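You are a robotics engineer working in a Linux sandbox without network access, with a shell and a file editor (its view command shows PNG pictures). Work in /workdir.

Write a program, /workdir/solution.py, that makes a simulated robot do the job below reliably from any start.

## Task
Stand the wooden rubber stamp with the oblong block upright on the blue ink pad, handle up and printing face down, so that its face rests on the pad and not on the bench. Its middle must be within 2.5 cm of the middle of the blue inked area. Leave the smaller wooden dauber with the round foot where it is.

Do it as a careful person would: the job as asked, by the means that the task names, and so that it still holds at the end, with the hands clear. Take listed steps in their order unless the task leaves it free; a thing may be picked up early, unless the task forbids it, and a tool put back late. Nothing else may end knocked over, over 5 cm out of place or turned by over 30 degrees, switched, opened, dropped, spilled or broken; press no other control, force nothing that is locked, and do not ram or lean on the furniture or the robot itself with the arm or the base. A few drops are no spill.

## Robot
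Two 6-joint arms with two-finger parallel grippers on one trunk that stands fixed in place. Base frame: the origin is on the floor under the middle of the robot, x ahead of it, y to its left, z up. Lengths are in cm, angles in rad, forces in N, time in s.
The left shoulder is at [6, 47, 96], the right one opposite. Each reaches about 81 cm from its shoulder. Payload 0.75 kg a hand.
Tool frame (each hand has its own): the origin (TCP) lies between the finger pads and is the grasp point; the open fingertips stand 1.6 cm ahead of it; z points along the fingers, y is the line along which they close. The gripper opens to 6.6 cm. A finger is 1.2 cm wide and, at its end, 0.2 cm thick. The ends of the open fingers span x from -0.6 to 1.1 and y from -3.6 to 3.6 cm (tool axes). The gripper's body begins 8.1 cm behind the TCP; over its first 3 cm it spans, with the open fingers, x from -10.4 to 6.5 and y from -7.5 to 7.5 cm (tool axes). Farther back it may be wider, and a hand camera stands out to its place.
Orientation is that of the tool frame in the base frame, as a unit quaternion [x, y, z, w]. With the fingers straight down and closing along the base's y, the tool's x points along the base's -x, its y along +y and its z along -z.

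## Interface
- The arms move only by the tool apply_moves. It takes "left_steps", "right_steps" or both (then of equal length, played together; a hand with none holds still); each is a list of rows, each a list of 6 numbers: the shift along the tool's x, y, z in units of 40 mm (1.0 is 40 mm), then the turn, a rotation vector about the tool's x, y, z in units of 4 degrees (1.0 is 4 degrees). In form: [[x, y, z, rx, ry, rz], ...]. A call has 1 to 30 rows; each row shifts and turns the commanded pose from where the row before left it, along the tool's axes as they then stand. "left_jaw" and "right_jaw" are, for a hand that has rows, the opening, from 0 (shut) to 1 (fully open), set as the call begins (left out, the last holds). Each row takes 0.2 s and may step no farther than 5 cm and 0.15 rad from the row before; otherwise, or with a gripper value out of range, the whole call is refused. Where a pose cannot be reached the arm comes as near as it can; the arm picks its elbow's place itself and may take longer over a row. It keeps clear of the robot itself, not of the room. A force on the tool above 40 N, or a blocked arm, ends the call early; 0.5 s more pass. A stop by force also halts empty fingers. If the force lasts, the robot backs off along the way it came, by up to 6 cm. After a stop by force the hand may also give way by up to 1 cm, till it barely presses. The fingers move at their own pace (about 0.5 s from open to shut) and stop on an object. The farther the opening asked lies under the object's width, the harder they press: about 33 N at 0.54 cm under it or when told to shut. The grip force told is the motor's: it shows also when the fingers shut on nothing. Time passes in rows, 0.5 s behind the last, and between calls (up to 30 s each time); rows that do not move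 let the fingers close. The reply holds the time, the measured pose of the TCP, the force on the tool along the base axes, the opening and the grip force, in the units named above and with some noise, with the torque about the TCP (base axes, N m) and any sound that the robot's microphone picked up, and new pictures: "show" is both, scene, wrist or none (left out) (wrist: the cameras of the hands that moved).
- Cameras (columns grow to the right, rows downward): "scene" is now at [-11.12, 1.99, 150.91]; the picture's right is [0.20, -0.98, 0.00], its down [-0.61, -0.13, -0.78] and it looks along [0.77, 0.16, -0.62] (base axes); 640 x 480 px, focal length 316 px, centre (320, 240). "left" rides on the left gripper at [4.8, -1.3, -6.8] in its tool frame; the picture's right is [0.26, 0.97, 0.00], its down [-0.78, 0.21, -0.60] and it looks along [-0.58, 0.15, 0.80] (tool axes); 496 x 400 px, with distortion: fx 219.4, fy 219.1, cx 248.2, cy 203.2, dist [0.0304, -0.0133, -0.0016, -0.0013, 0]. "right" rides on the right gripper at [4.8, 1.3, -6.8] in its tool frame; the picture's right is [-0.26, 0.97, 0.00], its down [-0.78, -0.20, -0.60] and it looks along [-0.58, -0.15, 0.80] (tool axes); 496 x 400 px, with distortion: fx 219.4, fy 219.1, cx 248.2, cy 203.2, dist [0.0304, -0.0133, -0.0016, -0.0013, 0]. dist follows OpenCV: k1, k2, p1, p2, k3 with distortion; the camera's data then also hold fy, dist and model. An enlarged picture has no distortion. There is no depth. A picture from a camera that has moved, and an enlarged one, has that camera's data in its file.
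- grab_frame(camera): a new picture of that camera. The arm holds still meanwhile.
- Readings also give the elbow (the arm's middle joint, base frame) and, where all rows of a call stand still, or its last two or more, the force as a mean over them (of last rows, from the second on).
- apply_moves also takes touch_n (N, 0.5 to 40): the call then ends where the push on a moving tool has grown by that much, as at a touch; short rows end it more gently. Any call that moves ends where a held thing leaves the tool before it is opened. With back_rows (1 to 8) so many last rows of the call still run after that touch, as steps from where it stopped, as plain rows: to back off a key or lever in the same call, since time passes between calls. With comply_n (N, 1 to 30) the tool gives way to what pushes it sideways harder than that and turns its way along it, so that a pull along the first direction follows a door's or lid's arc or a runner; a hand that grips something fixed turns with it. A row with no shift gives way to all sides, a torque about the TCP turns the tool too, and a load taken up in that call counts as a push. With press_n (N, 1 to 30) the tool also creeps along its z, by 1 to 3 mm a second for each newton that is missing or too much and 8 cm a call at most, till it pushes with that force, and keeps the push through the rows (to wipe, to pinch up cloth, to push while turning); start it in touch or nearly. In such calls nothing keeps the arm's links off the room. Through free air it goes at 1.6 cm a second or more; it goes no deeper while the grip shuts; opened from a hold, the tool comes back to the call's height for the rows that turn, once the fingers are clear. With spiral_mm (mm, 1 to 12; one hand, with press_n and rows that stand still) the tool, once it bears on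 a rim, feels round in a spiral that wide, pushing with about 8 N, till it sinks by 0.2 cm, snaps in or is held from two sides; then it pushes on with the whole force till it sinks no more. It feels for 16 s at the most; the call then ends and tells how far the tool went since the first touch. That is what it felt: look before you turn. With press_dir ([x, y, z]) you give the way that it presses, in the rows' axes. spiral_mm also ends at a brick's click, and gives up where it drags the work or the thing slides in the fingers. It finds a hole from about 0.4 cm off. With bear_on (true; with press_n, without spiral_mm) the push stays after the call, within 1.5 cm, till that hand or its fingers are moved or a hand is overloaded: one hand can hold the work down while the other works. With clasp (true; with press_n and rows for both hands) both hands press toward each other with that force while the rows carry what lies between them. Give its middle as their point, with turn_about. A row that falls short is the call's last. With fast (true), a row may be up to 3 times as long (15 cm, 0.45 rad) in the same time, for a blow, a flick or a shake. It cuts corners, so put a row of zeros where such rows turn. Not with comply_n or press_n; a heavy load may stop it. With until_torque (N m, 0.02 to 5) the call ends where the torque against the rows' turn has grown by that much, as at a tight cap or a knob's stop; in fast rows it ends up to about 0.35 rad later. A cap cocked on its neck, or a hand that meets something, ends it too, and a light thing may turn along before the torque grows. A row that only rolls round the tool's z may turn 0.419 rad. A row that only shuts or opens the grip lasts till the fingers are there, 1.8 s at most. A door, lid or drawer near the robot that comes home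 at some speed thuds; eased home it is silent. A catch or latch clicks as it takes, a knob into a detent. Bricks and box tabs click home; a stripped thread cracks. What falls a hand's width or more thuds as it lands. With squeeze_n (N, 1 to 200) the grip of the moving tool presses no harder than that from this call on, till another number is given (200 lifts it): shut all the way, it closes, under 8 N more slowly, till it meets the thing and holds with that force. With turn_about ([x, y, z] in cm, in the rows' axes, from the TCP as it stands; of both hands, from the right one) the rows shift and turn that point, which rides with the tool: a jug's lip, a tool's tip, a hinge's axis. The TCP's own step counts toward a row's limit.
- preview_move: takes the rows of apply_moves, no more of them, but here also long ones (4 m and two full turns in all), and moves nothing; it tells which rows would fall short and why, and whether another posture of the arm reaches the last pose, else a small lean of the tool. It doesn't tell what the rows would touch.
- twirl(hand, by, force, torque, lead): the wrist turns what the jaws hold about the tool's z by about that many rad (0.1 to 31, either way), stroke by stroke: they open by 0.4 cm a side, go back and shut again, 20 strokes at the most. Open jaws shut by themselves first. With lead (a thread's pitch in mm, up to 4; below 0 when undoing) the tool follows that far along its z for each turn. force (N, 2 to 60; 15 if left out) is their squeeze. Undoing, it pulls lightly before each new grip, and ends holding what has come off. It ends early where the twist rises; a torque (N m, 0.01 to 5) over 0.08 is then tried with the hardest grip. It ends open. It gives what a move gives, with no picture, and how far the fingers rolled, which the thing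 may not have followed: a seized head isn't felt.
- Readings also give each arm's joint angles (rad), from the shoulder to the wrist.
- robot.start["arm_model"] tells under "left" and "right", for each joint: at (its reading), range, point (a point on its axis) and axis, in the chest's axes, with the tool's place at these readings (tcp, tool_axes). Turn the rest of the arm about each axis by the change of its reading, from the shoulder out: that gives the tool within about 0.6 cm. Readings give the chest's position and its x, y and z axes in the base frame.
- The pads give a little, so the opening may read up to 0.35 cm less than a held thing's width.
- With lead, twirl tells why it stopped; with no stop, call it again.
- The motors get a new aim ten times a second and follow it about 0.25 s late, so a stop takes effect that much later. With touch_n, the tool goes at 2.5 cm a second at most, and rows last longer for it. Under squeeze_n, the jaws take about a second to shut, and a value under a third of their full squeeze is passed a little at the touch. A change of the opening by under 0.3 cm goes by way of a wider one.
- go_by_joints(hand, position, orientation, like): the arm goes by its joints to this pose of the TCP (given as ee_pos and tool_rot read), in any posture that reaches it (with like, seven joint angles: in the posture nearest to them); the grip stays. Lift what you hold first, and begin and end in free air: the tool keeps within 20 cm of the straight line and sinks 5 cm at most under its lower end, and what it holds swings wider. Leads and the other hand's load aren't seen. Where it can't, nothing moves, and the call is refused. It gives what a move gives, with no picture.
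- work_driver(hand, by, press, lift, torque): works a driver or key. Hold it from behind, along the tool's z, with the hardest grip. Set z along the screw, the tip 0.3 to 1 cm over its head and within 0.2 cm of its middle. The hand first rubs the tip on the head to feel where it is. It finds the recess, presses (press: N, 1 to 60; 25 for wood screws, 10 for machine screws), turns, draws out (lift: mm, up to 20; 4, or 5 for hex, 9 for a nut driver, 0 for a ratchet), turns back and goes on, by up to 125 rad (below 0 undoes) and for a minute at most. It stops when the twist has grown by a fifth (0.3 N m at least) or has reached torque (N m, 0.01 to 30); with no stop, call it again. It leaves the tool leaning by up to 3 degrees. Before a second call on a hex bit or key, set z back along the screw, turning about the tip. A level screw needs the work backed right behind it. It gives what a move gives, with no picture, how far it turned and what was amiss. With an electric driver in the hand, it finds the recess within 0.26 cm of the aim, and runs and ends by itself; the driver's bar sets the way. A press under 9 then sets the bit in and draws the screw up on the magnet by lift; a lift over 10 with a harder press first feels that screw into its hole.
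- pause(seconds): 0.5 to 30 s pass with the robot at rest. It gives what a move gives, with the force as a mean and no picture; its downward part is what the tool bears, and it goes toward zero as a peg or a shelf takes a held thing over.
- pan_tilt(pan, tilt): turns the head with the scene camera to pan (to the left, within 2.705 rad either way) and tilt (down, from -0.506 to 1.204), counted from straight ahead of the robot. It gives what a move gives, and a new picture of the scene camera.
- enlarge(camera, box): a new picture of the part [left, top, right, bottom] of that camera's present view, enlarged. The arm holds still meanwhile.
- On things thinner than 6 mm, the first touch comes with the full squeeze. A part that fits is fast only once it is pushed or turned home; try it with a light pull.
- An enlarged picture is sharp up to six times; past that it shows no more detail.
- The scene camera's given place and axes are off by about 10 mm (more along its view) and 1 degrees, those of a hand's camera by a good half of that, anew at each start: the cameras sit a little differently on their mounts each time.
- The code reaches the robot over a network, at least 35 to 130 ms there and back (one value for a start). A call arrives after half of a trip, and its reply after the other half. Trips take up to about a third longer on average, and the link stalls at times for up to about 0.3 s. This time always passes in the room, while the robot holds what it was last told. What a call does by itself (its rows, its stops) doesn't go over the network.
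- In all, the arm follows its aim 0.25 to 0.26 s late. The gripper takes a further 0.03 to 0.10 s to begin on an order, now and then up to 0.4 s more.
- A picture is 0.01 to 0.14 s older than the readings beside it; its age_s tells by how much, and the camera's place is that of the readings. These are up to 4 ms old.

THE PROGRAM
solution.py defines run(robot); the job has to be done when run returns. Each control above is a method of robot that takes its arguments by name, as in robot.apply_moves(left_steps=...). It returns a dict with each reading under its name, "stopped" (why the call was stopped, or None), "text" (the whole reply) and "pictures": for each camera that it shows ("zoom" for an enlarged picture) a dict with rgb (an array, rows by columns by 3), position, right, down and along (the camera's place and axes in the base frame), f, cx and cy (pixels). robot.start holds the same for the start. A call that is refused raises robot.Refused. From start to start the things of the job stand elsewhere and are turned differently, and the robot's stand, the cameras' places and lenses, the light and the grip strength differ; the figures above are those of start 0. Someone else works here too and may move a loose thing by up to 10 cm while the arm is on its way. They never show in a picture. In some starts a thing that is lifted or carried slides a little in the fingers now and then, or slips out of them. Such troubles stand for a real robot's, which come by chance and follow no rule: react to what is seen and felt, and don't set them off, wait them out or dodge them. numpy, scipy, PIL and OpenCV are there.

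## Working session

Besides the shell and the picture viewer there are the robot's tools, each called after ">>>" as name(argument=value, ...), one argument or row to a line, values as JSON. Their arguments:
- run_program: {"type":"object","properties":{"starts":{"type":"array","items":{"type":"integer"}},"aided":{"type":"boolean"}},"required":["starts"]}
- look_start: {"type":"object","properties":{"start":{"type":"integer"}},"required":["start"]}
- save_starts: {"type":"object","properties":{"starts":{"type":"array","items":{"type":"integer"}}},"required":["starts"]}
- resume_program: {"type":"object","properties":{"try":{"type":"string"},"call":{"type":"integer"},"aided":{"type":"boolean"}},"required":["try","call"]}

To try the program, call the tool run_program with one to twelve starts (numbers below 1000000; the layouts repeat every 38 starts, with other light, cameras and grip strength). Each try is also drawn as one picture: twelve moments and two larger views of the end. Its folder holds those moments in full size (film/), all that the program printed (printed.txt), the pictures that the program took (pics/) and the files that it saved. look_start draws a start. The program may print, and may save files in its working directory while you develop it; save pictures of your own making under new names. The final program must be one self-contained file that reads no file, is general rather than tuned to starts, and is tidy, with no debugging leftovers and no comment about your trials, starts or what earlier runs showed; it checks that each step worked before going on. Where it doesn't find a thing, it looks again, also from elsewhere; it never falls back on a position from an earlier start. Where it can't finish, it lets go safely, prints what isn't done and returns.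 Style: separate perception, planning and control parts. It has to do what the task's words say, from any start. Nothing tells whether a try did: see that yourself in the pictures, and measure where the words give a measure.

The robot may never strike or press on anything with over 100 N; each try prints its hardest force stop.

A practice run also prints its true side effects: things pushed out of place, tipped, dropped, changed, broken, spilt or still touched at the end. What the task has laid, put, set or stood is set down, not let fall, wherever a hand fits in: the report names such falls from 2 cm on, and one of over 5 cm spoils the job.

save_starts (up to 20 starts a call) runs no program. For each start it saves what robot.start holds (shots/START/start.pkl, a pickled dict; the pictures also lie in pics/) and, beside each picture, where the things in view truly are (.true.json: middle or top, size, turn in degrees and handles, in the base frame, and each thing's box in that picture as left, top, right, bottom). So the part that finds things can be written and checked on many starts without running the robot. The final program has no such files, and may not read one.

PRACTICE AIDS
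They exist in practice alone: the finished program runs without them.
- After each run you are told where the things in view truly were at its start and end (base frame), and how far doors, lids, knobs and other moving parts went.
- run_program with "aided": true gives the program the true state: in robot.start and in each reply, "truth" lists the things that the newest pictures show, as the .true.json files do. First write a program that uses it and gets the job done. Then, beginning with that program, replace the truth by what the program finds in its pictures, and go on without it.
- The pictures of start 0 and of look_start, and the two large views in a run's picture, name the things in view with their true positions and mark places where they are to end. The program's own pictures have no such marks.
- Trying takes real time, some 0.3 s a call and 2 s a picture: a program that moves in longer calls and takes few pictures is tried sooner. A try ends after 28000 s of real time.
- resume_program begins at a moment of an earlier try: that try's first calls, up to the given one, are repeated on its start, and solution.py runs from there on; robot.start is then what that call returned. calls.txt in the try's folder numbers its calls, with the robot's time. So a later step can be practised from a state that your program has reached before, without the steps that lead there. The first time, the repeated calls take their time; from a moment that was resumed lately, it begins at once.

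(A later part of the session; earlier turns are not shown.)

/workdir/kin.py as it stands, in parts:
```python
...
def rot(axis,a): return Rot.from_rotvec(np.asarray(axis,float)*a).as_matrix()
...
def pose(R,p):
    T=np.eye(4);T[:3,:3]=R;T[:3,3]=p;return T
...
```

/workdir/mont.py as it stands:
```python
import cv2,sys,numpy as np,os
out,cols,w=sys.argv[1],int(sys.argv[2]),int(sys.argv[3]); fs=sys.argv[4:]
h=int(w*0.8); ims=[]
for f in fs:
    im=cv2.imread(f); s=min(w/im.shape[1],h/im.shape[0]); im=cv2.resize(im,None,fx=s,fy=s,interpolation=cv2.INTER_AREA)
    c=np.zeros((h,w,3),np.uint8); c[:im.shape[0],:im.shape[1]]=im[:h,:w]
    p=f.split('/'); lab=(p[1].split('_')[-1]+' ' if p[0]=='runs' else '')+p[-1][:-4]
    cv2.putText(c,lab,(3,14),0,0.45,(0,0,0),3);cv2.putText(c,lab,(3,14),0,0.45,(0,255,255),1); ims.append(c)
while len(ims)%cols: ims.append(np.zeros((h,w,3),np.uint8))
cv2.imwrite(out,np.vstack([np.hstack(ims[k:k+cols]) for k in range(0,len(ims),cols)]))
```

>>> run_program(
  starts=[0,6,20],
  aided=true,
)

```text
start 0: the program ran to its end; ended at 60 s after 44 calls; force stops 0; side effects: none; picture: runs/005_start0/film.png
truly, at the start (base frame, cm): rubber stamp middle [62.0, 10.8, 86.6], turned 0.0 degrees; ink pad top [56.4, 34.5, 86.4], turned -143.0 degrees; ink pad middle [58.6, 31.6, 85.8], turned -143.0 degrees
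truly, at the end (base frame, cm): rubber stamp middle [54.2, 15.6, 86.6], turned -8.0 degrees; ink pad top [56.4, 34.5, 86.4], turned -143.0 degrees; ink pad middle [58.6, 31.6, 85.8], turned -143.0 degrees; parts tray middle [86.0, 16.7, 86.4], turned -90.0 degrees; honed ring middle [90.3, 25.2, 86.5], turned -70.0 degrees; honed ring middle [90.2, 16.7, 86.5], turned -109.0 degrees
.06 -0.19  0.82] [-0.75 -0.29 -0.07] dq [  0. -11. -10.   4.  16. -15.] F [1.6, 1.2, 6.2] w 0.0 23.4 None []
    truth [54.2, 15.6, 86.6] -8.0 89 [84.9, 88.2] knob in tool [ 0.19 14.89 10.64] axis [-0.31 -0.93 -0.33]
down 48.9 p [56.38 34.52 93.25] err [ 0.   -0.19  0.69] [-0.75 -0.29 -0.07] dq [  0. -10.  -6.  -3.  12.  -7.] F [1.9, 1.1, 6.2] w 0.0 24.0 None []
    truth [54.2, 15.6, 86.6] -8.0 89 [84.9, 88.2] knob in tool [ 0.6  14.86 10.3 ] axis [-0.31 -0.93 -0.33]
down 49.9 p [56.42 34.48 92.83] err [ 0.04 -0.23  0.67] [-0.68 -0.2  -0.18] dq [ 0. -8. -7. -4. 14. -5.] F [1.9, 0.5, 6.2] w 0.0 23.7 None []
    truth [54.2, 15.6, 86.6] -8.0 89 [84.9, 88.2] knob in tool [ 0.91 14.84  9.99] axis [-0.32 -0.93 -0.33]
down 51.0 p [56.45 34.49 92.48] err [ 0.07 -0.22  0.72] [-0.68 -0.2  -0.18] dq [  0.  -9.  -8.  -0.  14. -10.] F [1.5, 0.9, 6.1] w 0.0 24.0 None []
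    truth [54.2, 15.6, 86.6] -8.0 89 [84.9, 88.2] knob in tool [ 1.14 14.87  9.73] axis [-0.32 -0.93 -0.33]
down 52.0 p [56.43 34.49 91.98] err [ 0.05 -0.22  0.62] [-0.72 -0.19 -0.08] dq [ 0. -7. -7. -1. 14. -7.] F [1.4, 1.3, 5.5] w 0.0 24.2 None []
    truth [54.2, 15.6, 86.6] -8.0 89 [84.9, 88.2] knob in tool [ 1.48 14.87  9.38] axis [-0.31 -0.93 -0.33]
down 53.0 p [56.46 34.49 91.61] err [ 0.08 -0.22  0.65] [-0.68 -0.2  -0.18] dq [ 0. -8. -8. -0. 13. -8.] F [2.3, 0.1, 5.1] w 0.0 23.6 None []
    truth [54.2, 15.6, 86.6] -8.0 89 [84.9, 88.2] knob in tool [ 1.76 14.88  9.11] axis [-0.32 -0.93 -0.33]
down 54.1 p [56.47 34.48 91.19] err [ 0.09 -0.23  0.63] [-0.68 -0.2  -0.18] dq [ 0. -8. -8. -1. 12. -6.] F [2.1, 1.2, 4.9] w 0.0 23.5 None []
    truth [54.2, 15.6, 86.6] -8.0 89 [84.9, 88.2] knob in tool [ 2.05 14.88  8.81] axis [-0.32 -0.93 -0.33]
down 55.1 p [56.52 34.46 90.84] err [ 0.14 -0.25  0.68] [-0.72 -0.19 -0.08] dq [ -2.  -7. -10.   3.  13. -14.] F [2.2, 2.2, 4.9] w 0.0 24.3 None []
    truth [54.2, 15.6, 86.6] -8.0 89 [84.9, 88.2] knob in tool [ 2.23 14.9   8.52] axis [-0.31 -0.93 -0.33]
open 57.2 p [56.54 34.43 90.86] err [ 0.16 -0.28  0.7 ] [-1.   -0.37 -0.17] dq [  0.  -7. -10.  -6.  13.  -7.] F [3.2, -0.6, 1.8] w 5.28 0.1 None []
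    truth [54.2, 15.6, 86.6] -8.0 89 [84.9, 88.2] knob in tool [ 2.14 14.87  8.56] axis [-0.31 -0.93 -0.34]
back 60.0 p [53.9  36.17 97.18] err [-0.13 -0.12 -1.81] [-0.25  2.09 -0.19] dq [  0.  33.   9. -19.   2.  16.] F [1.4, -1.7, -9.7] w 5.28 0.0 None []
    truth [54.2, 15.6, 86.6] -8.0 89 [84.9, 88.2] knob in tool [ 0.33 14.62 15.36] axis [-0.32 -0.93 -0.33]

start 6: the program ran to its end; ended at 58 s after 48 calls; force stops 1, the hardest at 40 N; side effects: none; picture: runs/005_start6/film.png
truly, at the start (base frame, cm): rubber stamp middle [57.0, 14.1, 86.6], turned 0.0 degrees; ink pad top [63.4, 26.2, 86.4], turned 9.0 degrees; ink pad middle [62.8, 29.8, 85.8], turned 9.0 degrees
truly, at the end (base frame, cm): rubber stamp middle [56.7, 13.9, 86.6], turned 4.0 degrees; ink pad top [63.4, 26.2, 86.4], turned 9.0 degrees; ink pad middle [62.8, 29.8, 85.8], turned 9.0 degrees; parts tray middle [81.0, 20.0, 86.4], turned -90.0 degrees; honed ring middle [85.3, 28.5, 86.5], turned -70.0 degrees; honed ring middle [85.2, 20.0, 86.5], turned -109.0 degrees; honed ring middle [85.2, 11.5, 86.5], turned -59.0 degrees; surface plate middle [58.0, -6.0, 86.5], turned -90.0 degrees; felt dauber middle [97.0, 34.0, 88.4], turned -90.0 degrees; job card middle [80.0, -6.0, 85.0], its own corners [[75.9, 0.1, 85.0], [76.5, -12.5, 85.0], [84.1, -12.1, 85.0], [83.5, 0.5, 85.1]], 100% lying open; dressing stick middle [95.0, 52.0, 86.2], turned -86.0 degrees
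 6.3] w 5.88 0.0 None ['stops so far: 1, the hardest at 40 N']
    truth [56.7, 13.9, 86.6] 4.0 89 [84.9, 88.2] knob in tool [-4.16 11.99  5.34] axis [-0.46 -0.76 -0.5 ]
down 49.3 p [63.34 26.12 92.84] err [0.54 0.56 3.06] [-1.59 -1.19  0.76] dq [ 17. -41. -24.  13.  37. -33.] F [3.3, -0.7, 4.9] w 5.88 0.1 None ['stops so far: 1, the hardest at 40 N']
    truth [56.7, 13.9, 86.6] 4.0 89 [84.9, 88.2] knob in tool [-3.88 11.97  5.13] axis [-0.46 -0.76 -0.5 ]
down 50.2 p [63.33 26.14 92.47] err [0.53 0.58 3.09] [-1.59 -1.19  0.76] dq [ 17. -43. -21.  14.  35. -34.] F [2.9, -0.5, 6.6] w 5.88 0.0 None ['stops so far: 1, the hardest at 40 N']
    truth [56.7, 13.9, 86.6] 4.0 89 [84.9, 88.2] knob in tool [-3.59 11.99  4.9 ] axis [-0.46 -0.76 -0.5 ]
down 51.2 p [63.36 26.14 92.09] err [0.56 0.58 3.11] [-1.55 -1.21  0.66] dq [ 17. -42. -22.  14.  37. -34.] F [2.4, -0.2, 5.2] w 5.88 0.0 None ['stops so far: 1, the hardest at 40 N']
    truth [56.7, 13.9, 86.6] 4.0 89 [84.9, 88.2] knob in tool [-3.31 12.01  4.63] axis [-0.46 -0.76 -0.5 ]
down 52.2 p [63.38 26.1  91.66] err [0.58 0.54 3.08] [-1.59 -1.19  0.76] dq [ 17. -41. -23.  17.  37. -36.] F [2.7, -0.7, 5.4] w 5.88 0.1 None ['stops so far: 1, the hardest at 40 N']
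    truth [56.7, 13.9, 86.6] 4.0 89 [84.9, 88.2] knob in tool [-3.04 11.99  4.3 ] axis [-0.46 -0.76 -0.5 ]
down 53.2 p [63.34 26.11 91.28] err [0.54 0.55 3.1 ] [-1.49 -1.23  0.8 ] dq [ 17. -44. -19.  19.  35. -37.] F [2.8, -0.6, 6.1] w 5.88 0.1 None ['stops so far: 1, the hardest at 40 N']
    truth [56.7, 13.9, 86.6] 4.0 89 [84.9, 88.2] knob in tool [-2.73 11.99  4.04] axis [-0.46 -0.76 -0.5 ]
down 54.2 p [63.38 26.11 90.83] err [0.58 0.55 3.05] [-1.59 -1.19  0.76] dq [ 17. -42. -20.  17.  37. -37.] F [2.5, -0.8, 4.9] w 5.88 0.0 None ['stops so far: 1, the hardest at 40 N']
    truth [56.7, 13.9, 86.6] 4.0 89 [84.9, 88.2] knob in tool [-2.43 12.01  3.73] axis [-0.46 -0.76 -0.5 ]
open 55.5 p [63.38 26.14 90.79] err [0.58 0.58 3.01] [-1.49 -1.11  0.89] dq [ 17. -42. -20.  18.  35. -37.] F [0.7, -0.9, 4.5] w 5.28 0.0 None ['stops so far: 1, the hardest at 40 N']
    truth [56.7, 13.9, 86.6] 4.0 89 [84.9, 88.2] knob in tool [-2.4  12.04  3.7 ] axis [-0.46 -0.77 -0.5 ]
back 58.3 p [61.04 28.07 97.07] err [0.41 0.69 0.46] [-0.81  0.99  0.49] dq [ 20.   7. -28.  -5.  35.  -9.] F [14.8, -4.5, -4.6] w 5.28 0.1 None ['stops so far: 1, the hardest at 40 N']
    truth [56.7, 13.9, 86.6] 4.0 89 [84.9, 88.2] knob in tool [-4.59 11.83 10.56] axis [-0.48 -0.76 -0.49]

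start 20: the program ran to its end; ended at 64 s after 47 calls; force stops 1, the hardest at 41 N; side effects: none; picture: runs/005_start20/film.png
truly, at the start (base frame, cm): rubber stamp middle [59.3, 14.1, 86.6], turned 0.0 degrees; ink pad top [65.5, 24.4, 86.4], turned 28.0 degrees; surface plate middle [60.3, -6.0, 86.5], turned -90.0 degrees
truly, at the end (base frame, cm): rubber stamp middle [52.2, 8.4, 86.6], turned -3.0 degrees; ink pad top [65.5, 24.4, 86.4], turned 28.0 degrees; ink pad middle [63.8, 27.6, 85.8], turned 28.0 degrees; parts tray middle [83.3, 20.0, 86.4], turned -90.0 degrees; honed ring middle [87.6, 28.5, 86.5], turned -70.0 degrees; honed ring middle [87.5, 20.0, 86.5], turned -109.0 degrees; honed ring middle [87.5, 11.5, 86.5], turned -59.0 degrees; surface plate middle [60.3, -6.0, 86.5], turned -90.0 degrees; job card middle [80.0, -6.0, 85.0], its own corners [[75.9, 0.1, 85.0], [76.5, -12.5, 85.0], [84.1, -12.1, 85.0], [83.5, 0.5, 85.1]], 100% lying open; felt dauber middle [99.3, 34.0, 88.4], turned -90.0 degrees; dressing stick middle [95.0, 52.0, 86.2], turned -86.0 degrees
, 5.6] w 6.23 0.1 None ['stops so far: 1, the hardest at 41 N']
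    truth [52.2, 8.4, 86.6] -3.0 89 [84.9, 88.2] knob in tool [-5.41 19.13  3.79] axis [-0.41 -0.77 -0.44]
down 54.5 p [65.53 24.34 92.8 ] err [0.08 0.11 4.25] [-1.33 -1.45 -0.21] dq [  7. -64. -17.  25.  48. -39.] F [2.3, -1.2, 6.0] w 6.23 0.1 None ['stops so far: 1, the hardest at 41 N']
    truth [52.2, 8.4, 86.6] -3.0 89 [84.9, 88.2] knob in tool [-5.16 19.12  3.58] axis [-0.41 -0.77 -0.44]
down 55.5 p [65.54 24.34 92.43] err [0.09 0.11 4.28] [-1.22 -1.44 -0.13] dq [  7. -65. -17.  27.  51. -42.] F [1.6, -0.4, 4.9] w 6.23 0.1 None ['stops so far: 1, the hardest at 41 N']
    truth [52.2, 8.4, 86.6] -3.0 89 [84.9, 88.2] knob in tool [-4.89 19.13  3.3 ] axis [-0.41 -0.77 -0.44]
down 56.5 p [65.58 24.35 91.99] err [0.13 0.12 4.24] [-1.37 -1.43 -0.11] dq [  7. -66. -15.  27.  47. -41.] F [2.5, 0.2, 6.1] w 6.23 0.1 None ['stops so far: 1, the hardest at 41 N']
    truth [52.2, 8.4, 86.6] -3.0 89 [84.9, 88.2] knob in tool [-4.63 19.15  2.99] axis [-0.41 -0.77 -0.44]
down 57.5 p [65.57 24.34 91.61] err [0.12 0.11 4.26] [-1.33 -1.45 -0.21] dq [  7. -67. -13.  27.  49. -41.] F [1.6, -1.2, 6.3] w 6.23 0.2 None ['stops so far: 1, the hardest at 41 N']
    truth [52.2, 8.4, 86.6] -3.0 89 [84.9, 88.2] knob in tool [-4.31 19.15  2.75] axis [-0.41 -0.77 -0.44]
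down 58.5 p [65.58 24.34 91.23] err [0.13 0.11 4.28] [-1.36 -1.39 -0.07] dq [  7. -67. -14.  33.  48. -47.] F [2.5, -0.1, 6.4] w 6.23 0.0 None ['stops so far: 1, the hardest at 41 N']
    truth [52.2, 8.4, 86.6] -3.0 89 [84.9, 88.2] knob in tool [-4.08 19.15  2.47] axis [-0.41 -0.77 -0.44]
down 59.4 p [65.63 24.34 90.84] err [0.18 0.11 4.29] [-1.36 -1.39 -0.07] dq [  7. -68. -15.  33.  48. -50.] F [2.5, -0.2, 5.4] w 6.23 0.1 None ['stops so far: 1, the hardest at 41 N']
    truth [52.2, 8.4, 86.6] -3.0 89 [84.9, 88.2] knob in tool [-3.83 19.18  2.17] axis [-0.41 -0.77 -0.44]
open 61.0 p [65.62 24.29 90.71] err [0.17 0.06 4.16] [-1.57 -1.36 -0.19] dq [  9. -64. -13.  21.  48. -36.] F [-1.8, 0.0, 4.5] w 5.22 0.1 None ['stops so far: 1, the hardest at 41 N']
    truth [52.2, 8.4, 86.6] -3.0 89 [84.9, 88.2] knob in tool [-3.77 19.12  2.13] axis [-0.41 -0.77 -0.45]
back 63.8 p [63.37 26.41 96.76] err [0.06 0.33 1.38] [-1.1   0.83 -0.33] dq [ 14. -10. -29.  -2.  52. -14.] F [12.9, -3.7, -4.8] w 5.22 0.0 None ['stops so far: 1, the hardest at 41 N']
    truth [52.2, 8.4, 86.6] -3.0 89 [84.9, 88.2] knob in tool [-6.02 19.02  9.  ] axis [-0.42 -0.77 -0.44]
```

```bash
cd /workdir; for s in 0 6 20; do echo == $s; sed -n '3,16p' runs/005_start$s/printed.txt | cut -c1-330; done; python3 mont.py tmp/a.png 5 384 $(for s in 0 6 20; do ls runs/005_start$s/pics/*.png | sed -n '9,13p'; done)
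```

```text
== 0
pre 16.1 p [61.85 15.42 96.11] err [ 0.02  0.12 -0.09] [0.21 0.21 0.3 ] dq [ 1. -1.  1.  4. -0. -5.] F [-30.4, 9.7, -4.2] w 6.6 0.0 None []
    truth [62.0, 10.8, 86.6] 0.0 89 [84.9, 88.2] knob in tool [ 4.91 -0.01  8.53] axis [ 0.69  0.07 -0.69]
 servo 18.1 p [62.   14.65 91.  ] err [0.14 0.18 0.41] [0.15 0.01 0.03] dq [  3.   5. -22.   7.  16. -11.] F [-1.4, 1.0, 3.8] w 6.6 0.0 None []
 servo 19.2 p [61.88 14.6  90.35] err [0.13 0.19 0.26] [ 0.1   0.05 -0.07] dq [  2.   5. -21.   6.  16.  -8.] F [7.1, -0.3, 4.0] w 6.6 0.1 None []
 servo 21.7 p [61.86 13.06 87.05] err [0.01 0.06 0.23] [ 0.13  0.52 -0.  ] dq [  1.   4. -21.   9.  17. -18.] F [-27.4, 11.3, 3.5] w 6.6 0.0 None []
 servo 22.8 p [61.97 13.02 87.05] err [ 0.  -0.1  0.2] [ 0.17  0.34 -0.02] dq [ -2.   6. -18.   8.  11. -16.] F [-27.7, 10.9, 3.0] w 6.6 0.0 None []
 servo 23.8 p [62.02 13.12 87.06] err [ 0.04 -0.16  0.17] [ 0.14  0.16 -0.03] dq [ -3.   9. -24.   8.  11. -14.] F [-4.1, -0.3, 3.0] w 6.6 0.0 None []
    truth [54.2, 15.6, 86.6] -8.0 89 [84.9, 88.2] knob in tool [ 4.02 -7.18 -3.32] axis [ 0.72  0.21 -0.71]
shut 26.1 p [61.83 13.15 86.94] err [-0.15 -0.13  0.05] [-0.28  0.7  -0.17] dq [ -1.   7. -15.  -3.  15.  -9.] F [-4.1, 1.6, 3.3] w 0.0 24.4 None []
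    truth [54.2, 15.6, 86.6] -8.0 89 [84.9, 88.2] knob in tool [ 3.92 -7.   -3.34] axis [ 0.71  0.21 -0.72]
lift 29.5 p [62.14 13.13 96.37] err [ 0.16 -0.15 -0.52] [-0.02  0.51 -0.  ] dq [ -1.  51. -81.   2.  30. -26.] F [2.8, -2.0, 0.8] w 0.0 24.2 None []
    truth [54.2, 15.6, 86.6] -8.0 89 [84.9, 88.2] knob in tool [10.62 -7.21  3.29] axis [ 0.71  0.21 -0.72]
over 35.6 p [56.61 34.35 98.96] err [ 0.21 -0.15 -1.44] [-0.09  1.94 -0.34] dq [ 2. 34. -9. -9. 10.  6.] F [16.9, -1.2, -0.7] w 0.0 23.3 None []
    truth [54.2, 15.6, 86.6] -8.0 89 [84.9, 88.2] knob in tool [  3.21 -14.61  14.4 ] axis [ 0.32  0.92 -0.33]
== 6
pre 15.9 p [56.81 18.85 96.25] err [-0.02  0.25  0.05] [0.18 0.04 0.11] dq [ 3. -4.  4.  5.  1. -1.] F [-21.4, 5.9, -2.5] w 6.6 0.1 None []
    truth [57.0, 14.1, 86.6] 0.0 89 [84.9, 88.2] knob in tool [4.92 0.   8.72] axis [ 0.69  0.07 -0.69]
 servo 17.9 p [57.09 17.71 91.01] err [0.19 0.07 0.56] [-0.06 -0.5  -0.11] dq [  2.  -5. -10.   5.   6.  -3.] F [3.2, 0.1, 5.0] w 6.6 0.0 None []
 servo 18.9 p [56.82 17.74 90.42] err [ 0.12 -0.08  0.48] [-0.06 -0.41 -0.32] dq [ -1.  -3. -12.   4.   8.  -3.] F [4.8, -0.8, 5.5] w 6.6 0.2 None []
 servo 19.9 p [56.81 17.75 90.38] err [ 0.05 -0.23  0.36] [-0.1  -0.38 -0.25] dq [ -4.  -2. -10.   3.   4.  -3.] F [3.5, -1.3, 4.7] w 6.6 0.1 None []
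 servo 22.4 p [56.93 16.97 87.63] err [0.   0.26 0.91] [-0.18 -0.03 -0.04] dq [  4. -17.   3.   5.  12.  -7.] F [-12.9, 8.2, 8.9] w 6.6 0.0 None []
 servo 23.5 p [57.25 16.78 87.61] err [0.27 0.56 1.44] [-0.61 -0.3   0.41] dq [ 13. -25.  -3.   3.  18. -10.] F [-23.3, 14.6, 12.7] w 6.6 0.4 None []
 servo 24.7 p [57.4  16.65 87.64] err [0.69 0.73 2.  ] [-0.89 -0.47  0.66] dq [ 18. -26. -17.   3.  26. -19.] F [2.9, 9.0, 18.4] w 6.6 0.2 None []
    truth [57.0, 14.1, 86.6] 0.0 89 [84.9, 88.2] knob in tool [ 0.46 -0.44  1.02] axis [ 0.68  0.08 -0.7 ]
shut 25.7 p [57.48 16.44 87.72] err [0.77 0.52 2.08] [-0.93 -1.39  0.34] dq [ 15. -24. -20.   1.  19.  -5.] F [-4.4, -0.1, 1.1] w 5.88 0.1 stopped in row 1 (left hand): the force on the tool passed its limit at 40 N (the readings are from after the stop); the commanded pose is now the measured one ['stops so far: 1, the hardest 
    truth [56.7, 13.9, 86.6] 4.0 89 [84.9, 88.2] knob in tool [ 0.6  -0.93  0.96] axis [ 0.71  0.03 -0.74]
lift 28.8 p [57.13 16.75 95.59] err [ 0.42  0.83 -0.05] [-0.42  1.56  0.44] dq [ 20.  17. -25.  -8.  34. -13.] F [-1.1, -0.3, -9.2] w 5.88 0.1 None ['stops so far: 1, the hardest at 40 N']
    truth [56.7, 13.9, 86.6] 4.0 89 [84.9, 88.2] knob in tool [ 5.97 -0.33  6.76] axis [ 0.72  0.03 -0.73]
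over 32.4 p [ 63.83  26.97 100.78] err [0.43 0.77 0.38] [-1.11  1.1   0.37] dq [ 24.  13. -36. -17.  44.  -1.] F [22.5, -5.8, 1.3] w 5.88 0.1 None ['stops so far: 1, the hardest at 40 N']
== 20
pre 22.8 p [59.19 18.72 96.43] err [0.06 0.12 0.23] [-0.19  0.3   0.35] dq [ 3. -1. -3. -2.  4. -7.] F [-23.8, 6.2, -2.4] w 6.6 0.1 None []
    truth [59.3, 14.1, 86.6] 0.0 89 [84.9, 88.2] knob in tool [ 5.19 -0.03  8.72] axis [ 0.69  0.07 -0.69]
 servo 24.8 p [59.31 17.87 90.8 ] err [0.19 0.1  0.53] [-0.44  0.06  0.  ] dq [  4.   1. -16.  -3.  14.  -8.] F [2.9, 0.8, 5.9] w 6.6 0.1 None []
 servo 25.7 p [59.23 17.88 90.48] err [0.23 0.09 0.51] [-0.44  0.06  0.  ] dq [  4.   2. -19.  -2.  13.  -6.] F [3.9, 0.2, 5.6] w 6.6 0.0 None []
 servo 28.2 p [59.19 16.76 87.97] err [0.14 0.36 1.4 ] [-0.8   0.11  0.15] dq [ 10. -19.  -4.  -4.  22. -10.] F [-15.0, 10.0, 11.7] w 6.6 0.0 None []
 servo 29.4 p [59.38 16.69 87.96] err [0.24 0.57 2.28] [-1.17  0.07  0.51] dq [ 14. -33.  -3.  -8.  31. -17.] F [-24.4, 15.7, 17.5] w 6.6 0.0 None []
 servo 30.6 p [59.6  16.54 87.99] err [0.56 0.63 3.18] [-1.76 -0.5   0.66] dq [ 18. -45. -10. -11.  35. -20.] F [-10.7, 15.2, 24.0] w 6.6 0.3 None []
    truth [52.2, 8.4, 86.6] -3.0 89 [84.9, 88.2] knob in tool [-2.74 -7.78  4.87] axis [ 0.66  0.13 -0.71]
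shut 31.5 p [59.51 16.31 88.09] err [0.47 0.4  3.28] [-0.42 -1.59  0.25] dq [  8. -52.  -9.  17.  24. -25.] F [-3.6, 0.6, 1.0] w 6.23 0.0 stopped in row 1 (left hand): the force on the tool passed its limit at 41 N (the readings are from after the stop); the commanded pose is now the measured one ['stops so far: 1, the hardest a
    truth [52.2, 8.4, 86.6] -3.0 89 [84.9, 88.2] knob in tool [-2.77 -7.66  4.65] axis [ 0.68  0.12 -0.69]
lift 34.6 p [58.98 16.35 95.78] err [-0.06  0.44  0.97] [-0.25  1.11 -0.25] dq [ 10.  -0. -29.   1.  44. -23.] F [3.2, -2.9, -7.1] w 6.23 0.1 None ['stops so far: 1, the hardest at 41 N']
    truth [52.2, 8.4, 86.6] -3.0 89 [84.9, 88.2] knob in tool [ 2.8  -6.87 10.4 ] axis [ 0.68  0.11 -0.69]
over 38.3 p [ 65.46  24.68 101.79] err [-0.04  0.28  1.39] [-0.51  0.99 -0.61] dq [ 12.  -1. -50.  -4.  67.  -9.] F [25.1, -5.8, 2.2] w 6.23 0.0 None ['stops so far: 1, the hardest at 41 N']
    truth [52.2, 8.4, 86.6] -3.0 89 [84.9, 88.2] knob in tool [ 11.26 -19.06  10.72] axis [ 0.43  0.76 -0.44]
```

View /workdir/tmp/a.png

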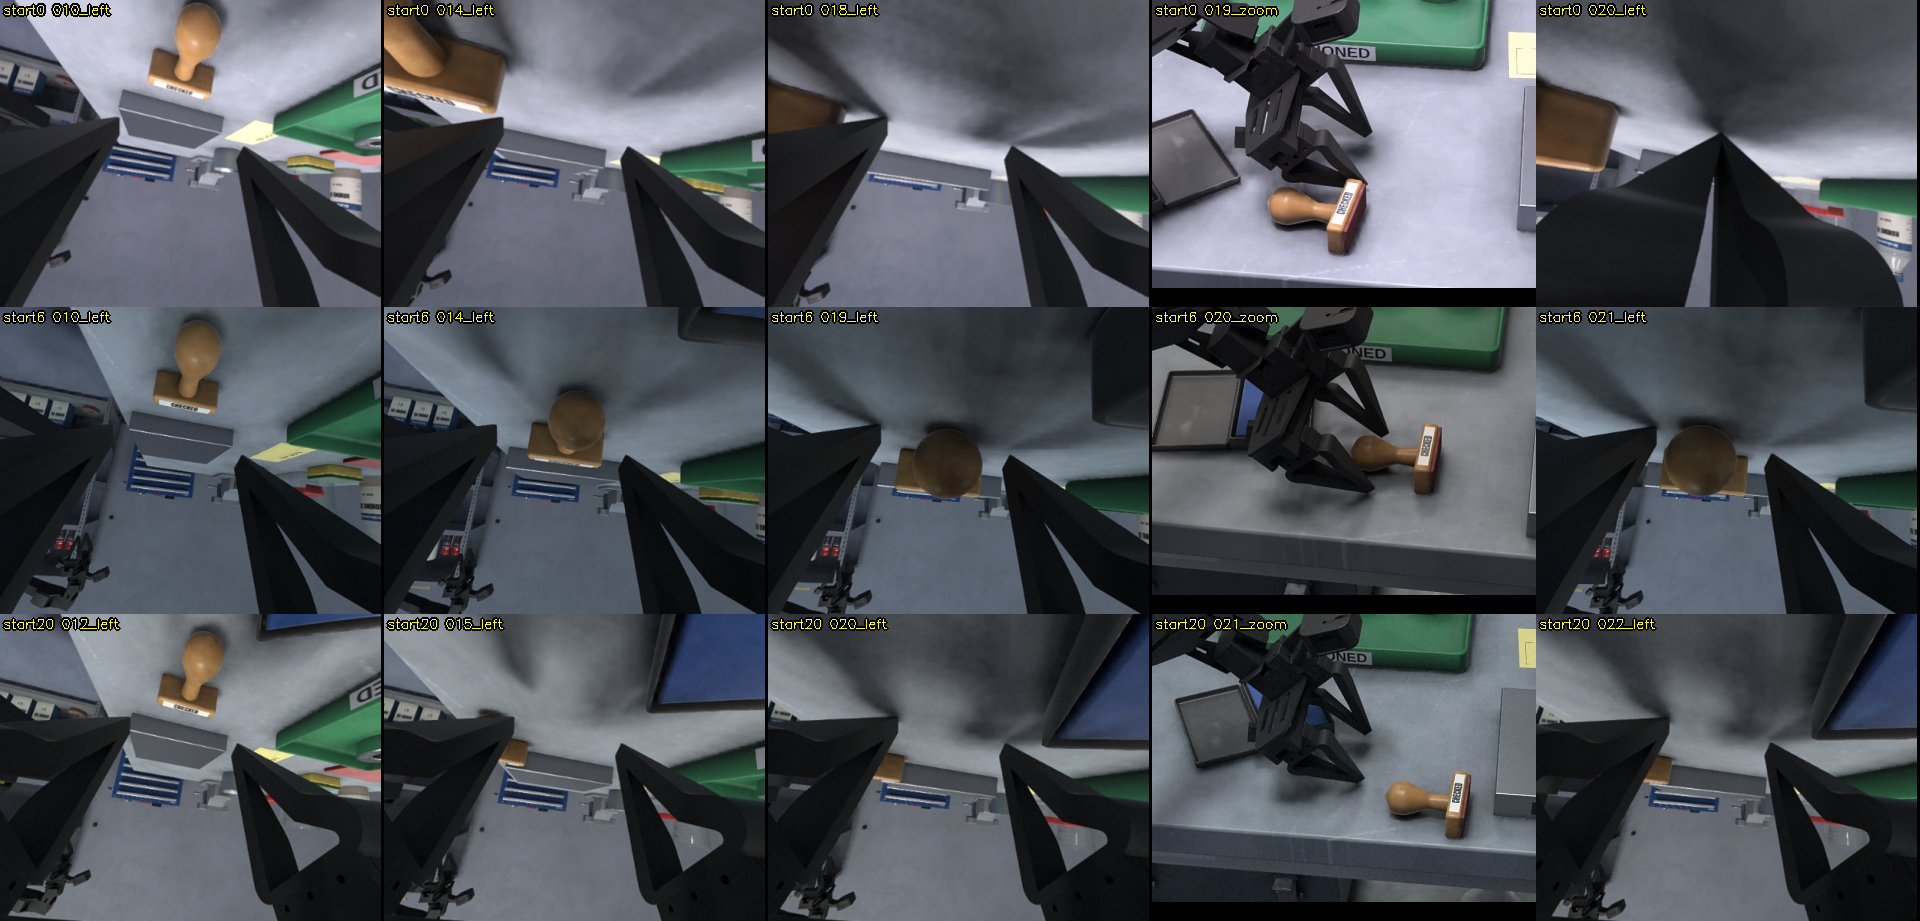

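```bash
cd /workdir; cat > per.py <<'E'
from kin import *
import cv2
from scipy.optimize import least_squares
from scipy import ndimage
def apply(T,p): return np.asarray(p)@T[:3,:3].T+T[:3,3]
inv=np.linalg.inv
def rings(profile,n=24):
    a=np.arange(n)*2*np.pi/n
    return np.vstack([np.c_[r*np.cos(a),r*np.sin(a),np.full(n,z)] for z,r in profile])
def slab(l,w,corner,levels):
    out=[]
    for z,inset in levels:
        for k,(sx,sy) in enumerate(((1,1),(-1,1),(-1,-1),(1,-1))):
            for a in np.linspace(k,k+1,4)*np.pi/2:
                out.append([sx*(l/2-corner)+(corner-inset)*np.cos(a),sy*(w/2-corner)+(corner-inset)*np.sin(a),z])
    return np.array(out)
P0=np.array([5.9,2.9,0.4,6.2,3.2,1.8,0.4, .85,3.7,.68,1.4,1.56,1.42,.85,7.8])
def stamp_shape(p=P0):
    return [slab(p[0],p[1],.1,[(0,0),(p[2],0)]),slab(p[3],p[4],p[6],[(p[2],.15),(p[2]+.15,0),(p[5]-.15,0),(p[5],.15)]),
      rings([(p[5],p[7]),(p[8],p[9])]),rings([(p[8],p[9]),(5.5,p[10]),(6.1,p[11]),(6.8,p[12]),(7.4,p[13]),(p[14],.02)])]
STAMP=stamp_shape(); INK=[slab(9.6,5.8,.15,[(0,0)])]
class View:
    def __init__(s,pic):
        s.rgb=pic['rgb'];s.T=pose(np.array([pic['right'],pic['down'],pic['along']]).T,pic['position'])
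        s.K=np.array([[pic['f'],0,pic['cx']-.5],[0,pic.get('fy',pic['f']),pic['cy']-.5],[0,0,1]]);s.f=pic['f']
        if 'dist' in pic: s.rgb=cv2.undistort(s.rgb,s.K,np.array(pic['dist'],float))
        im=cv2.GaussianBlur(s.rgb.astype(np.float32),(0,0),.8)
        g=im.mean(2);sel=(g>np.percentile(g,50))&(im.max(2)<250)
        ref=np.median(im[sel]/g[sel][:,None],axis=0)
        s.im=im/ref
    def project(s,p,T=None):
        q=apply(inv(s.T),p)@s.K.T; return q[...,:2]/np.maximum(q[...,2:],.5)
    def ray(s,uv): 
        uv=np.asarray(uv,float);return np.concatenate([uv,np.ones(uv.shape[:-1]+(1,))],-1)@inv(s.K).T@s.T[:3,:3].T
    def on_level(s,uv,z):
        d=s.ray(uv);return s.T[:3,3]+d*(z-s.T[2,3])/d[...,2:]
    def wood(s):
        r,g,b=np.log(s.im+8).transpose(2,0,1)
        m=(r-b>.27)&(r-g>.11)
        m=cv2.morphologyEx(m.astype(np.uint8),cv2.MORPH_CLOSE,np.ones((3,3),np.uint8))
        m=ndimage.binary_fill_holes(m)
        return cv2.morphologyEx(m.astype(np.uint8),cv2.MORPH_OPEN,np.ones((3,3),np.uint8))
    def blue(s):
        r,g,b=np.log(s.im+8).transpose(2,0,1)
        m=(b-r>.35)&(b-g>.2)
        d=s.im[...,2]-s.im[...,0]
        m&=d>.5*cv2.dilate(d,np.ones((7,7),np.uint8))
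        return cv2.morphologyEx(m.astype(np.uint8),cv2.MORPH_OPEN,np.ones((3,3),np.uint8))
def outline(m,n=300):
    cs,_=cv2.findContours(m,cv2.RETR_EXTERNAL,cv2.CHAIN_APPROX_NONE)
    p=np.vstack([c[:,0] for c in cs]).astype(float)
    p=p[(p>2).all(1)&(p<np.array(m.shape[::-1])-3).all(1)]
    return p[::max(1,len(p)//n)]
def hulls(v,shape,T): return [cv2.convexHull(v.project(apply(T,p)).astype(np.float32))[:,0] for p in shape]
def gap(v,shape,T,pts):
    out=[]
    for p in shape:
        uv=v.project(apply(T,p));h=uv[cv2.convexHull(uv.astype(np.float32),returnPoints=False)[:,0]]
        e=np.roll(h,-1,0)-h;n=np.c_[e[:,1],-e[:,0]]/(np.linalg.norm(e,axis=1)[:,None]+1e-9)
        out.append((pts@n.T-(n*h).sum(1)).max(1))
    return np.min(out,0)+.5
def moved(T,x,c): 
    R=rot(x[3:],1);return pose(R@T[:3,:3],R@(T[:3,3]-c)+c+x[:3])
def fit(v,shape,T0,pts,sig,scales=(8,1.5)):
    c=apply(T0,np.vstack(shape).mean(0));x=np.zeros(6)
    for sc in scales:
        def f(x):
            r=gap(v,shape,moved(T0,x,c),pts)/sc
            return np.r_[np.sign(r)*np.sqrt(np.log1p(r*r))*np.sqrt(40/len(pts)),x/sig]
        x=least_squares(f,x,method='lm',x_scale=[1,1,1,.2,.2,.2],max_nfev=200).x
    T=moved(T0,x,c);return T,gap(v,shape,T,pts)
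def true_stamp(t):
    c=np.array(t['centre']);a=np.array(t['handles'][0])-c;a/=np.linalg.norm(a)
    if t['tilt']>60: R=rot(Z,np.radians(t['yaw']))@rot(X,-np.radians(t['tilt']))
    else:
        x=rot(Z,np.radians(t['yaw']))[:,0];x[2]=-(x@a)/a[2];x/=np.linalg.norm(x);R=np.array([x,np.cross(a,x),a]).T
    return pose(R,c-3.9*R[:,2])
def draw(v,shape,T,pts,im=None):
    im=v.rgb[...,::-1].copy() if im is None else im
    for h in hulls(v,shape,T): cv2.polylines(im,[np.round(h*16).astype(np.int32)],True,(0,255,0),1,cv2.LINE_AA,4)
    for p in pts.astype(int): im[p[1],p[0]]=(0,0,255)
    return im
def near(m,uv):
    n,lab,st,ce=cv2.connectedComponentsWithStats(m)
    k=[i for i in range(1,n) if st[i,4]>300]
    if not k: return None
    i=min(k,key=lambda i:np.linalg.norm(ce[i]-uv));return (lab==i).astype(np.uint8)
E
cat > tmp/t1.py <<'E'
import sys; sys.path.insert(0,'.')
from per import *
import pickle,time
np.set_printoptions(precision=2,suppress=True,linewidth=170)
obs=[];k=0
for s in (0,6,20):
    log=pickle.load(open(f'runs/005_start{s}/log.pkl','rb'))
    for i,(n,kw,r) in enumerate(log):
        if 'left_ee_pos' in r: tool=pose(Rot.from_quat(r['left_tool_rot']).as_matrix(),r['left_ee_pos']);q=r['left_joint angles']
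        for cam,pic in r['pictures'].items():
            if cam in('scene','right'):continue
            v=View(pic);t=r['truth'][0];p=r['truth'][1]
            for name,shape,T0,m in (('stamp',STAMP,true_stamp(t),v.wood()),('pad',INK,pose(rot(Z,np.radians(p['yaw'])),p['top']),v.blue())):
                uv=v.project(apply(T0,np.vstack(shape)))
                if uv.min()<-10 or (uv.max(0)>np.array(m.shape[::-1])+10).any():continue
                m=near(m,uv.mean(0))
                if m is None: continue
                pts=outline(m);t0=time.time()
                T,res=fit(v,shape,T0,pts,np.array([3,3,3 if cam=='left' else .03,.1,.1,.1]))
                E=T0@inv(T);tt=E@tool
                print(s,i,cam,name,'inl %.2f med %.2f'%((abs(res)<1.5).mean(),np.median(abs(res))),'dobj',T[:3,3]-T0[:3,3],'true-read tcp',tt[:3,3]-tool[:3,3],'rot',np.degrees(Rot.from_matrix(E[:3,:3]).as_rotvec()),'%.2fs'%(time.time()-t0))
                if name=='stamp' and (abs(res)<1.5).mean()>.8: obs.append((v,T,pts))
                cv2.imwrite(f'tmp/o{k:02d}.png',draw(v,shape,T,pts));k+=1
pickle.dump(obs,open('tmp/obs.pkl','wb'))
E
rm -f tmp/o??.png; python3 tmp/t1.py; python3 mont.py tmp/a.png 4 480 $(ls tmp/o??.png | head -16)
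```

```text
0 0 left stamp inl 0.57 med 1.23 dobj [ 7.92  2.74 13.36] true-read tcp [ -7.71  -0.16 -16.78] rot [-2.13 -3.97 -3.14] 0.04s
0 0 left pad inl 1.00 med 0.24 dobj [-2.04 -0.11  1.72] true-read tcp [ 1.39 -0.58 -2.5 ] rot [ 1.72 -1.42 -0.17] 0.01s
0 2 left stamp inl 0.71 med 0.90 dobj [ 1.03 -1.82 -0.69] true-read tcp [-2.6   1.87 -1.05] rot [-0.11 -4.02 -0.03] 0.04s
0 2 left pad inl 1.00 med 0.20 dobj [-1.54 -0.13  1.29] true-read tcp [ 1.37 -1.2  -0.99] rot [ 3.39 -0.41  0.14] 0.01s
0 4 zoom stamp inl 0.68 med 0.68 dobj [-0.46 -1.04 -0.11] true-read tcp [-0.42  2.29 -2.93] rot [-1.57 -5.27 -1.71] 0.21s
0 5 zoom pad inl 0.79 med 0.63 dobj [-0.5  -1.54  0.  ] true-read tcp [0.6  0.54 0.43] rot [1.38 0.82 1.6 ] 0.02s
0 6 zoom stamp inl 0.93 med 0.56 dobj [-0.43 -0.96 -0.1 ] true-read tcp [ 1.32  2.3  -1.26] rot [-1.42 -1.23 -2.14] 0.06s
0 6 zoom pad inl 1.00 med 0.48 dobj [-0.44 -1.53  0.  ] true-read tcp [0.94 0.49 0.71] rot [1.74 1.65 1.2 ] 0.01s
0 8 left stamp inl 0.61 med 1.06 dobj [-0.73  0.21  0.06] true-read tcp [ 0.43  0.65 -0.87] rot [-5.37 -1.29  0.65] 0.07s
0 16 zoom stamp inl 0.60 med 1.12 dobj [-0.09 -0.93 -0.19] true-read tcp [0.18 0.49 0.42] rot [-3.01 -2.33 -3.29] 0.07s
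0 18 zoom stamp inl 0.60 med 1.11 dobj [-0.08 -0.93 -0.25] true-read tcp [0.16 0.48 0.64] rot [-4.09 -3.78 -3.55] 0.07s
0 22 left stamp inl 0.69 med 0.81 dobj [-0.21 -0.11  0.49] true-read tcp [ 0.09 -0.87  1.23] rot [ 4.19 -1.66 -0.65] 0.09s
0 22 left pad inl 0.59 med 0.62 dobj [-0.16  0.4  -0.05] true-read tcp [ 0.44 -0.44  0.04] rot [ 0.18  1.26 -0.47] 0.01s
0 26 left stamp inl 0.54 med 1.32 dobj [-0.16 -0.11  0.14] true-read tcp [0.1  0.03 0.05] rot [ 0.33 -1.1  -0.34] 0.13s
0 26 left pad inl 0.58 med 0.63 dobj [-0.07  0.38 -0.03] true-read tcp [ 0.29 -0.41  0.02] rot [ 0.17  1.22 -0.44] 0.01s
0 27 zoom pad inl 0.77 med 0.64 dobj [-0.49 -1.54  0.  ] true-read tcp [0.59 1.35 0.02] rot [1.16 0.77 1.52] 0.02s
0 29 left stamp inl 0.60 med 0.97 dobj [-0.03 -0.07 -0.37] true-read tcp [ 0.31  0.65 -1.62] rot [-4.77  1.22 -0.31] 0.05s
0 29 left pad inl 0.58 med 0.50 dobj [-0.02  0.42  0.19] true-read tcp [ 0.13 -0.42 -0.2 ] rot [-0.04  0.81 -0.17] 0.02s
0 30 zoom pad inl 0.77 med 0.63 dobj [-0.5  -1.55  0.  ] true-read tcp [0.57 1.4  0.02] rot [1.19 0.78 1.52] 0.02s
0 40 left pad inl 0.60 med 0.46 dobj [-0.07  0.42  0.64] true-read tcp [ 0.06 -0.33 -0.63] rot [-1.35 -0.05 -0.93] 0.02s
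0 41 zoom pad inl 0.61 med 1.08 dobj [-0.78 -1.83  0.  ] true-read tcp [0.56 1.49 0.16] rot [ 4.76 -1.89  2.52] 0.02s
0 42 left pad inl 0.62 med 0.75 dobj [-0.13  0.52  0.67] true-read tcp [ 0.28 -0.59 -0.7 ] rot [1.11 2.22 0.56] 0.02s
0 43 left stamp inl 0.63 med 0.92 dobj [-0.08 -0.29  0.43] true-read tcp [-0.24 -0.55  1.41] rot [ 4.33 -2.11 -0.22] 0.10s
0 43 left pad inl 0.91 med 0.44 dobj [-0.38  0.59  0.79] true-read tcp [ 0.64 -1.5  -0.68] rot [ 5.22  1.46 -0.02] 0.01s
0 44 zoom pad inl 0.76 med 0.64 dobj [-0.5  -1.55  0.  ] true-read tcp [0.57 1.25 0.09] rot [1.28 0.85 1.62] 0.02s
6 0 left stamp inl 0.98 med 0.55 dobj [0.6  0.11 0.69] true-read tcp [-1.53 -0.22 -1.65] rot [ 3.28 -2.98 -2.82] 0.02s
6 0 left pad inl 1.00 med 0.12 dobj [-2.65  0.32  1.61] true-read tcp [ 1.65  1.47 -2.4 ] rot [ 0.86 -1.27 -3.96] 0.01s
6 2 left stamp inl 0.67 med 1.05 dobj [ 3.35 -1.93  3.1 ] true-read tcp [-2.06  2.54 -2.88] rot [ 2.21 -3.23 -4.07] 0.06s
6 2 left pad inl 1.00 med 0.25 dobj [-0.73  0.49  4.11] true-read tcp [ 1.68 -1.2  -2.52] rot [ 6.19 -0.07 -3.71] 0.01s
6 4 zoom stamp inl 0.87 med 0.59 dobj [ 0.21 -2.04 -0.14] true-read tcp [-0.34  2.93 -1.31] rot [-2.18 -0.52 -0.12] 0.06s
6 4 zoom pad inl 0.60 med 0.58 dobj [ 0.36 -2.01  0.  ] true-read tcp [ 0.34  3.03 -0.1 ] rot [-2.16  1.46 -0.37] 0.02s
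6 5 zoom stamp inl 0.84 med 0.63 dobj [ 0.23 -2.04 -0.15] true-read tcp [-0.28  2.95 -1.29] rot [-2.21 -0.39 -0.16] 0.05s
6 5 zoom pad inl 0.60 med 0.62 dobj [ 0.36 -2.02  0.  ] true-read tcp [ 0.39  3.04 -0.06] rot [-2.14  1.56 -0.38] 0.03s
6 6 zoom stamp inl 0.95 med 0.45 dobj [ 0.35 -2.01 -0.24] true-read tcp [ 0.69  3.99 -2.11] rot [-3.51 -0.74 -2.17] 0.05s
6 6 zoom pad inl 0.84 med 0.61 dobj [ 0.42 -1.94  0.  ] true-read tcp [-0.04  2.31  0.1 ] rot [-1.5   1.4   0.57] 0.01s
6 8 left stamp inl 0.65 med 0.91 dobj [-0.08  0.48  1.27] true-read tcp [ 0.4   0.03 -1.8 ] rot [-3.61 -2.91 -5.02] 0.07s
6 12 left stamp inl 0.85 med 0.62 dobj [0.3  0.59 1.55] true-read tcp [ 0.19 -0.67 -1.29] rot [ 2.26 -3.34 -5.26] 0.04s
6 16 left stamp inl 0.89 med 0.44 dobj [0.41 0.7  1.64] true-read tcp [ 0.17 -0.7  -1.34] rot [ 2.88 -3.35 -5.53] 0.04s
6 17 zoom stamp inl 0.87 med 0.54 dobj [ 0.24 -2.06 -0.14] true-read tcp [-0.2   2.1  -0.17] rot [-2.13 -0.72 -0.31] 0.05s
6 17 zoom pad inl 0.50 med 1.47 dobj [-0.74 -1.96 -0.  ] true-read tcp [ 0.53  2.03 -0.71] rot [-1.2  -9.28 -0.52] 0.02s
6 18 left stamp inl 0.83 med 0.59 dobj [0.32 0.73 1.66] true-read tcp [ 0.25 -0.76 -1.35] rot [ 2.84 -3.3  -5.61] 0.04s
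6 19 zoom stamp inl 0.89 med 0.50 dobj [ 0.19 -2.05 -0.11] true-read tcp [-0.27  2.08 -0.12] rot [-1.54 -0.36  0.52] 0.11s
6 19 zoom pad inl 0.51 med 0.69 dobj [-0.6  -1.93 -0.  ] true-read tcp [ 0.44  1.96 -0.61] rot [-0.99 -7.9  -0.13] 0.02s
6 21 zoom stamp inl 0.91 med 0.57 dobj [ 0.17 -2.04 -0.09] true-read tcp [-0.3   2.26 -0.12] rot [-1.4  -0.48  0.38] 0.07s
6 21 zoom pad inl 0.57 med 0.68 dobj [-1.03 -2.    0.  ] true-read tcp [-0.94  2.25 -1.22] rot [ -0.6  -11.86  -1.48] 0.02s
6 23 left stamp inl 0.75 med 0.77 dobj [ 0.77 -1.01  1.74] true-read tcp [ 0.29 -1.21  0.51] rot [ 7.08 -1.2  -4.53] 0.07s
6 23 left pad inl 1.00 med 0.48 dobj [-0.56  0.48  2.03] true-read tcp [ 1.23 -1.31 -2.1 ] rot [ 3.25  3.05 -5.11] 0.01s
6 28 left stamp inl 0.67 med 1.06 dobj [ 0.9  -0.56  1.39] true-read tcp [-0.25  0.23 -1.2 ] rot [-0.19 -2.35 -3.46] 0.07s
6 28 left pad inl 1.00 med 0.65 dobj [-0.4   1.05  1.55] true-read tcp [-0.34 -1.64 -1.65] rot [ 4.02 -4.2  -5.24] 0.02s
6 29 zoom stamp inl 0.27 med 4.53 dobj [ 0.16 -0.74 -0.14] true-read tcp [ 0.1   1.08 -0.64] rot [-2.22  1.05 -0.3 ] 0.13s
6 29 zoom pad inl 0.61 med 0.61 dobj [ 0.36 -2.03  0.  ] true-read tcp [-0.06  2.41 -0.08] rot [-2.15  1.61 -0.42] 0.02s
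6 33 left stamp inl 0.65 med 0.76 dobj [1.15 0.08 1.69] true-read tcp [-0.37 -0.51 -1.3 ] rot [ 0.29 -3.23 -4.08] 0.05s
6 33 left pad inl 0.87 med 0.62 dobj [-0.27  1.29  1.41] true-read tcp [-0.42 -1.65 -1.52] rot [ 3.48 -5.06 -5.02] 0.02s
6 34 zoom stamp inl 0.27 med 4.41 dobj [ 0.16 -0.75 -0.14] true-read tcp [ 0.18  0.99 -0.73] rot [-2.22  1.88 -0.33] 0.14s
6 34 zoom pad inl 0.54 med 0.75 dobj [ 0.3  -2.17  0.  ] true-read tcp [-0.22  2.16  0.  ] rot [-0.02  1.    1.57] 0.05s
6 44 left pad inl 0.73 med 0.63 dobj [-0.14  1.63  1.25] true-read tcp [-0.26 -1.72 -1.32] rot [ 1.86 -4.53 -4.92] 0.02s
6 45 zoom stamp inl 0.13 med 5.10 dobj [ 0.19 -0.92 -0.12] true-read tcp [ 0.01  0.99 -0.45] rot [-1.78  0.37 -0.55] 0.05s
6 45 zoom pad inl 0.53 med 0.90 dobj [-0.14 -2.21  0.  ] true-read tcp [-0.17  2.23 -0.01] rot [-0.18 -3.65  0.7 ] 0.02s
6 46 left pad inl 0.67 med 0.75 dobj [-0.17  1.63  1.23] true-read tcp [-0.21 -1.73 -1.28] rot [ 1.83 -4.31 -4.79] 0.02s
6 47 left stamp inl 0.74 med 0.90 dobj [1.44 0.53 2.21] true-read tcp [-0.15 -1.14 -1.5 ] rot [ 1.95 -2.28 -5.44] 0.05s
6 47 left pad inl 0.92 med 0.38 dobj [-0.26  1.29  1.73] true-read tcp [-0.52 -2.08 -1.93] rot [ 6.4  -5.12 -4.66] 0.01s
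6 48 zoom stamp inl 0.14 med 5.04 dobj [ 0.19 -0.92 -0.12] true-read tcp [ 0.07  1.2  -0.5 ] rot [-1.78  0.39 -0.55] 0.06s
6 48 zoom pad inl 0.60 med 0.60 dobj [ 0.36 -2.03  0.  ] true-read tcp [-0.03  2.43 -0.08] rot [-2.07  1.61 -0.39] 0.03s
20 0 left stamp inl 0.99 med 0.48 dobj [-1.94 -0.89 -1.99] true-read tcp [ 0.49 -0.57  1.02] rot [ 2.72 -2.83  0.16] 0.03s
20 0 left pad inl 1.00 med 0.22 dobj [-3.63 -1.1  -1.67] true-read tcp [ 1.78 -0.49 -0.78] rot [ 3.32 -3.75 -0.05] 0.01sTraceback (most recent call last):
  File "/workdir/tmp/t1.py", line 13, in <module>
    for name,shape,T0,m in (('stamp',STAMP,true_stamp(t),v.wood()),('pad',INK,pose(rot(Z,np.radians(p['yaw'])),p['top']),v.blue())):
                                                                                                               ~^^^^^^^
KeyError: 'top'
```

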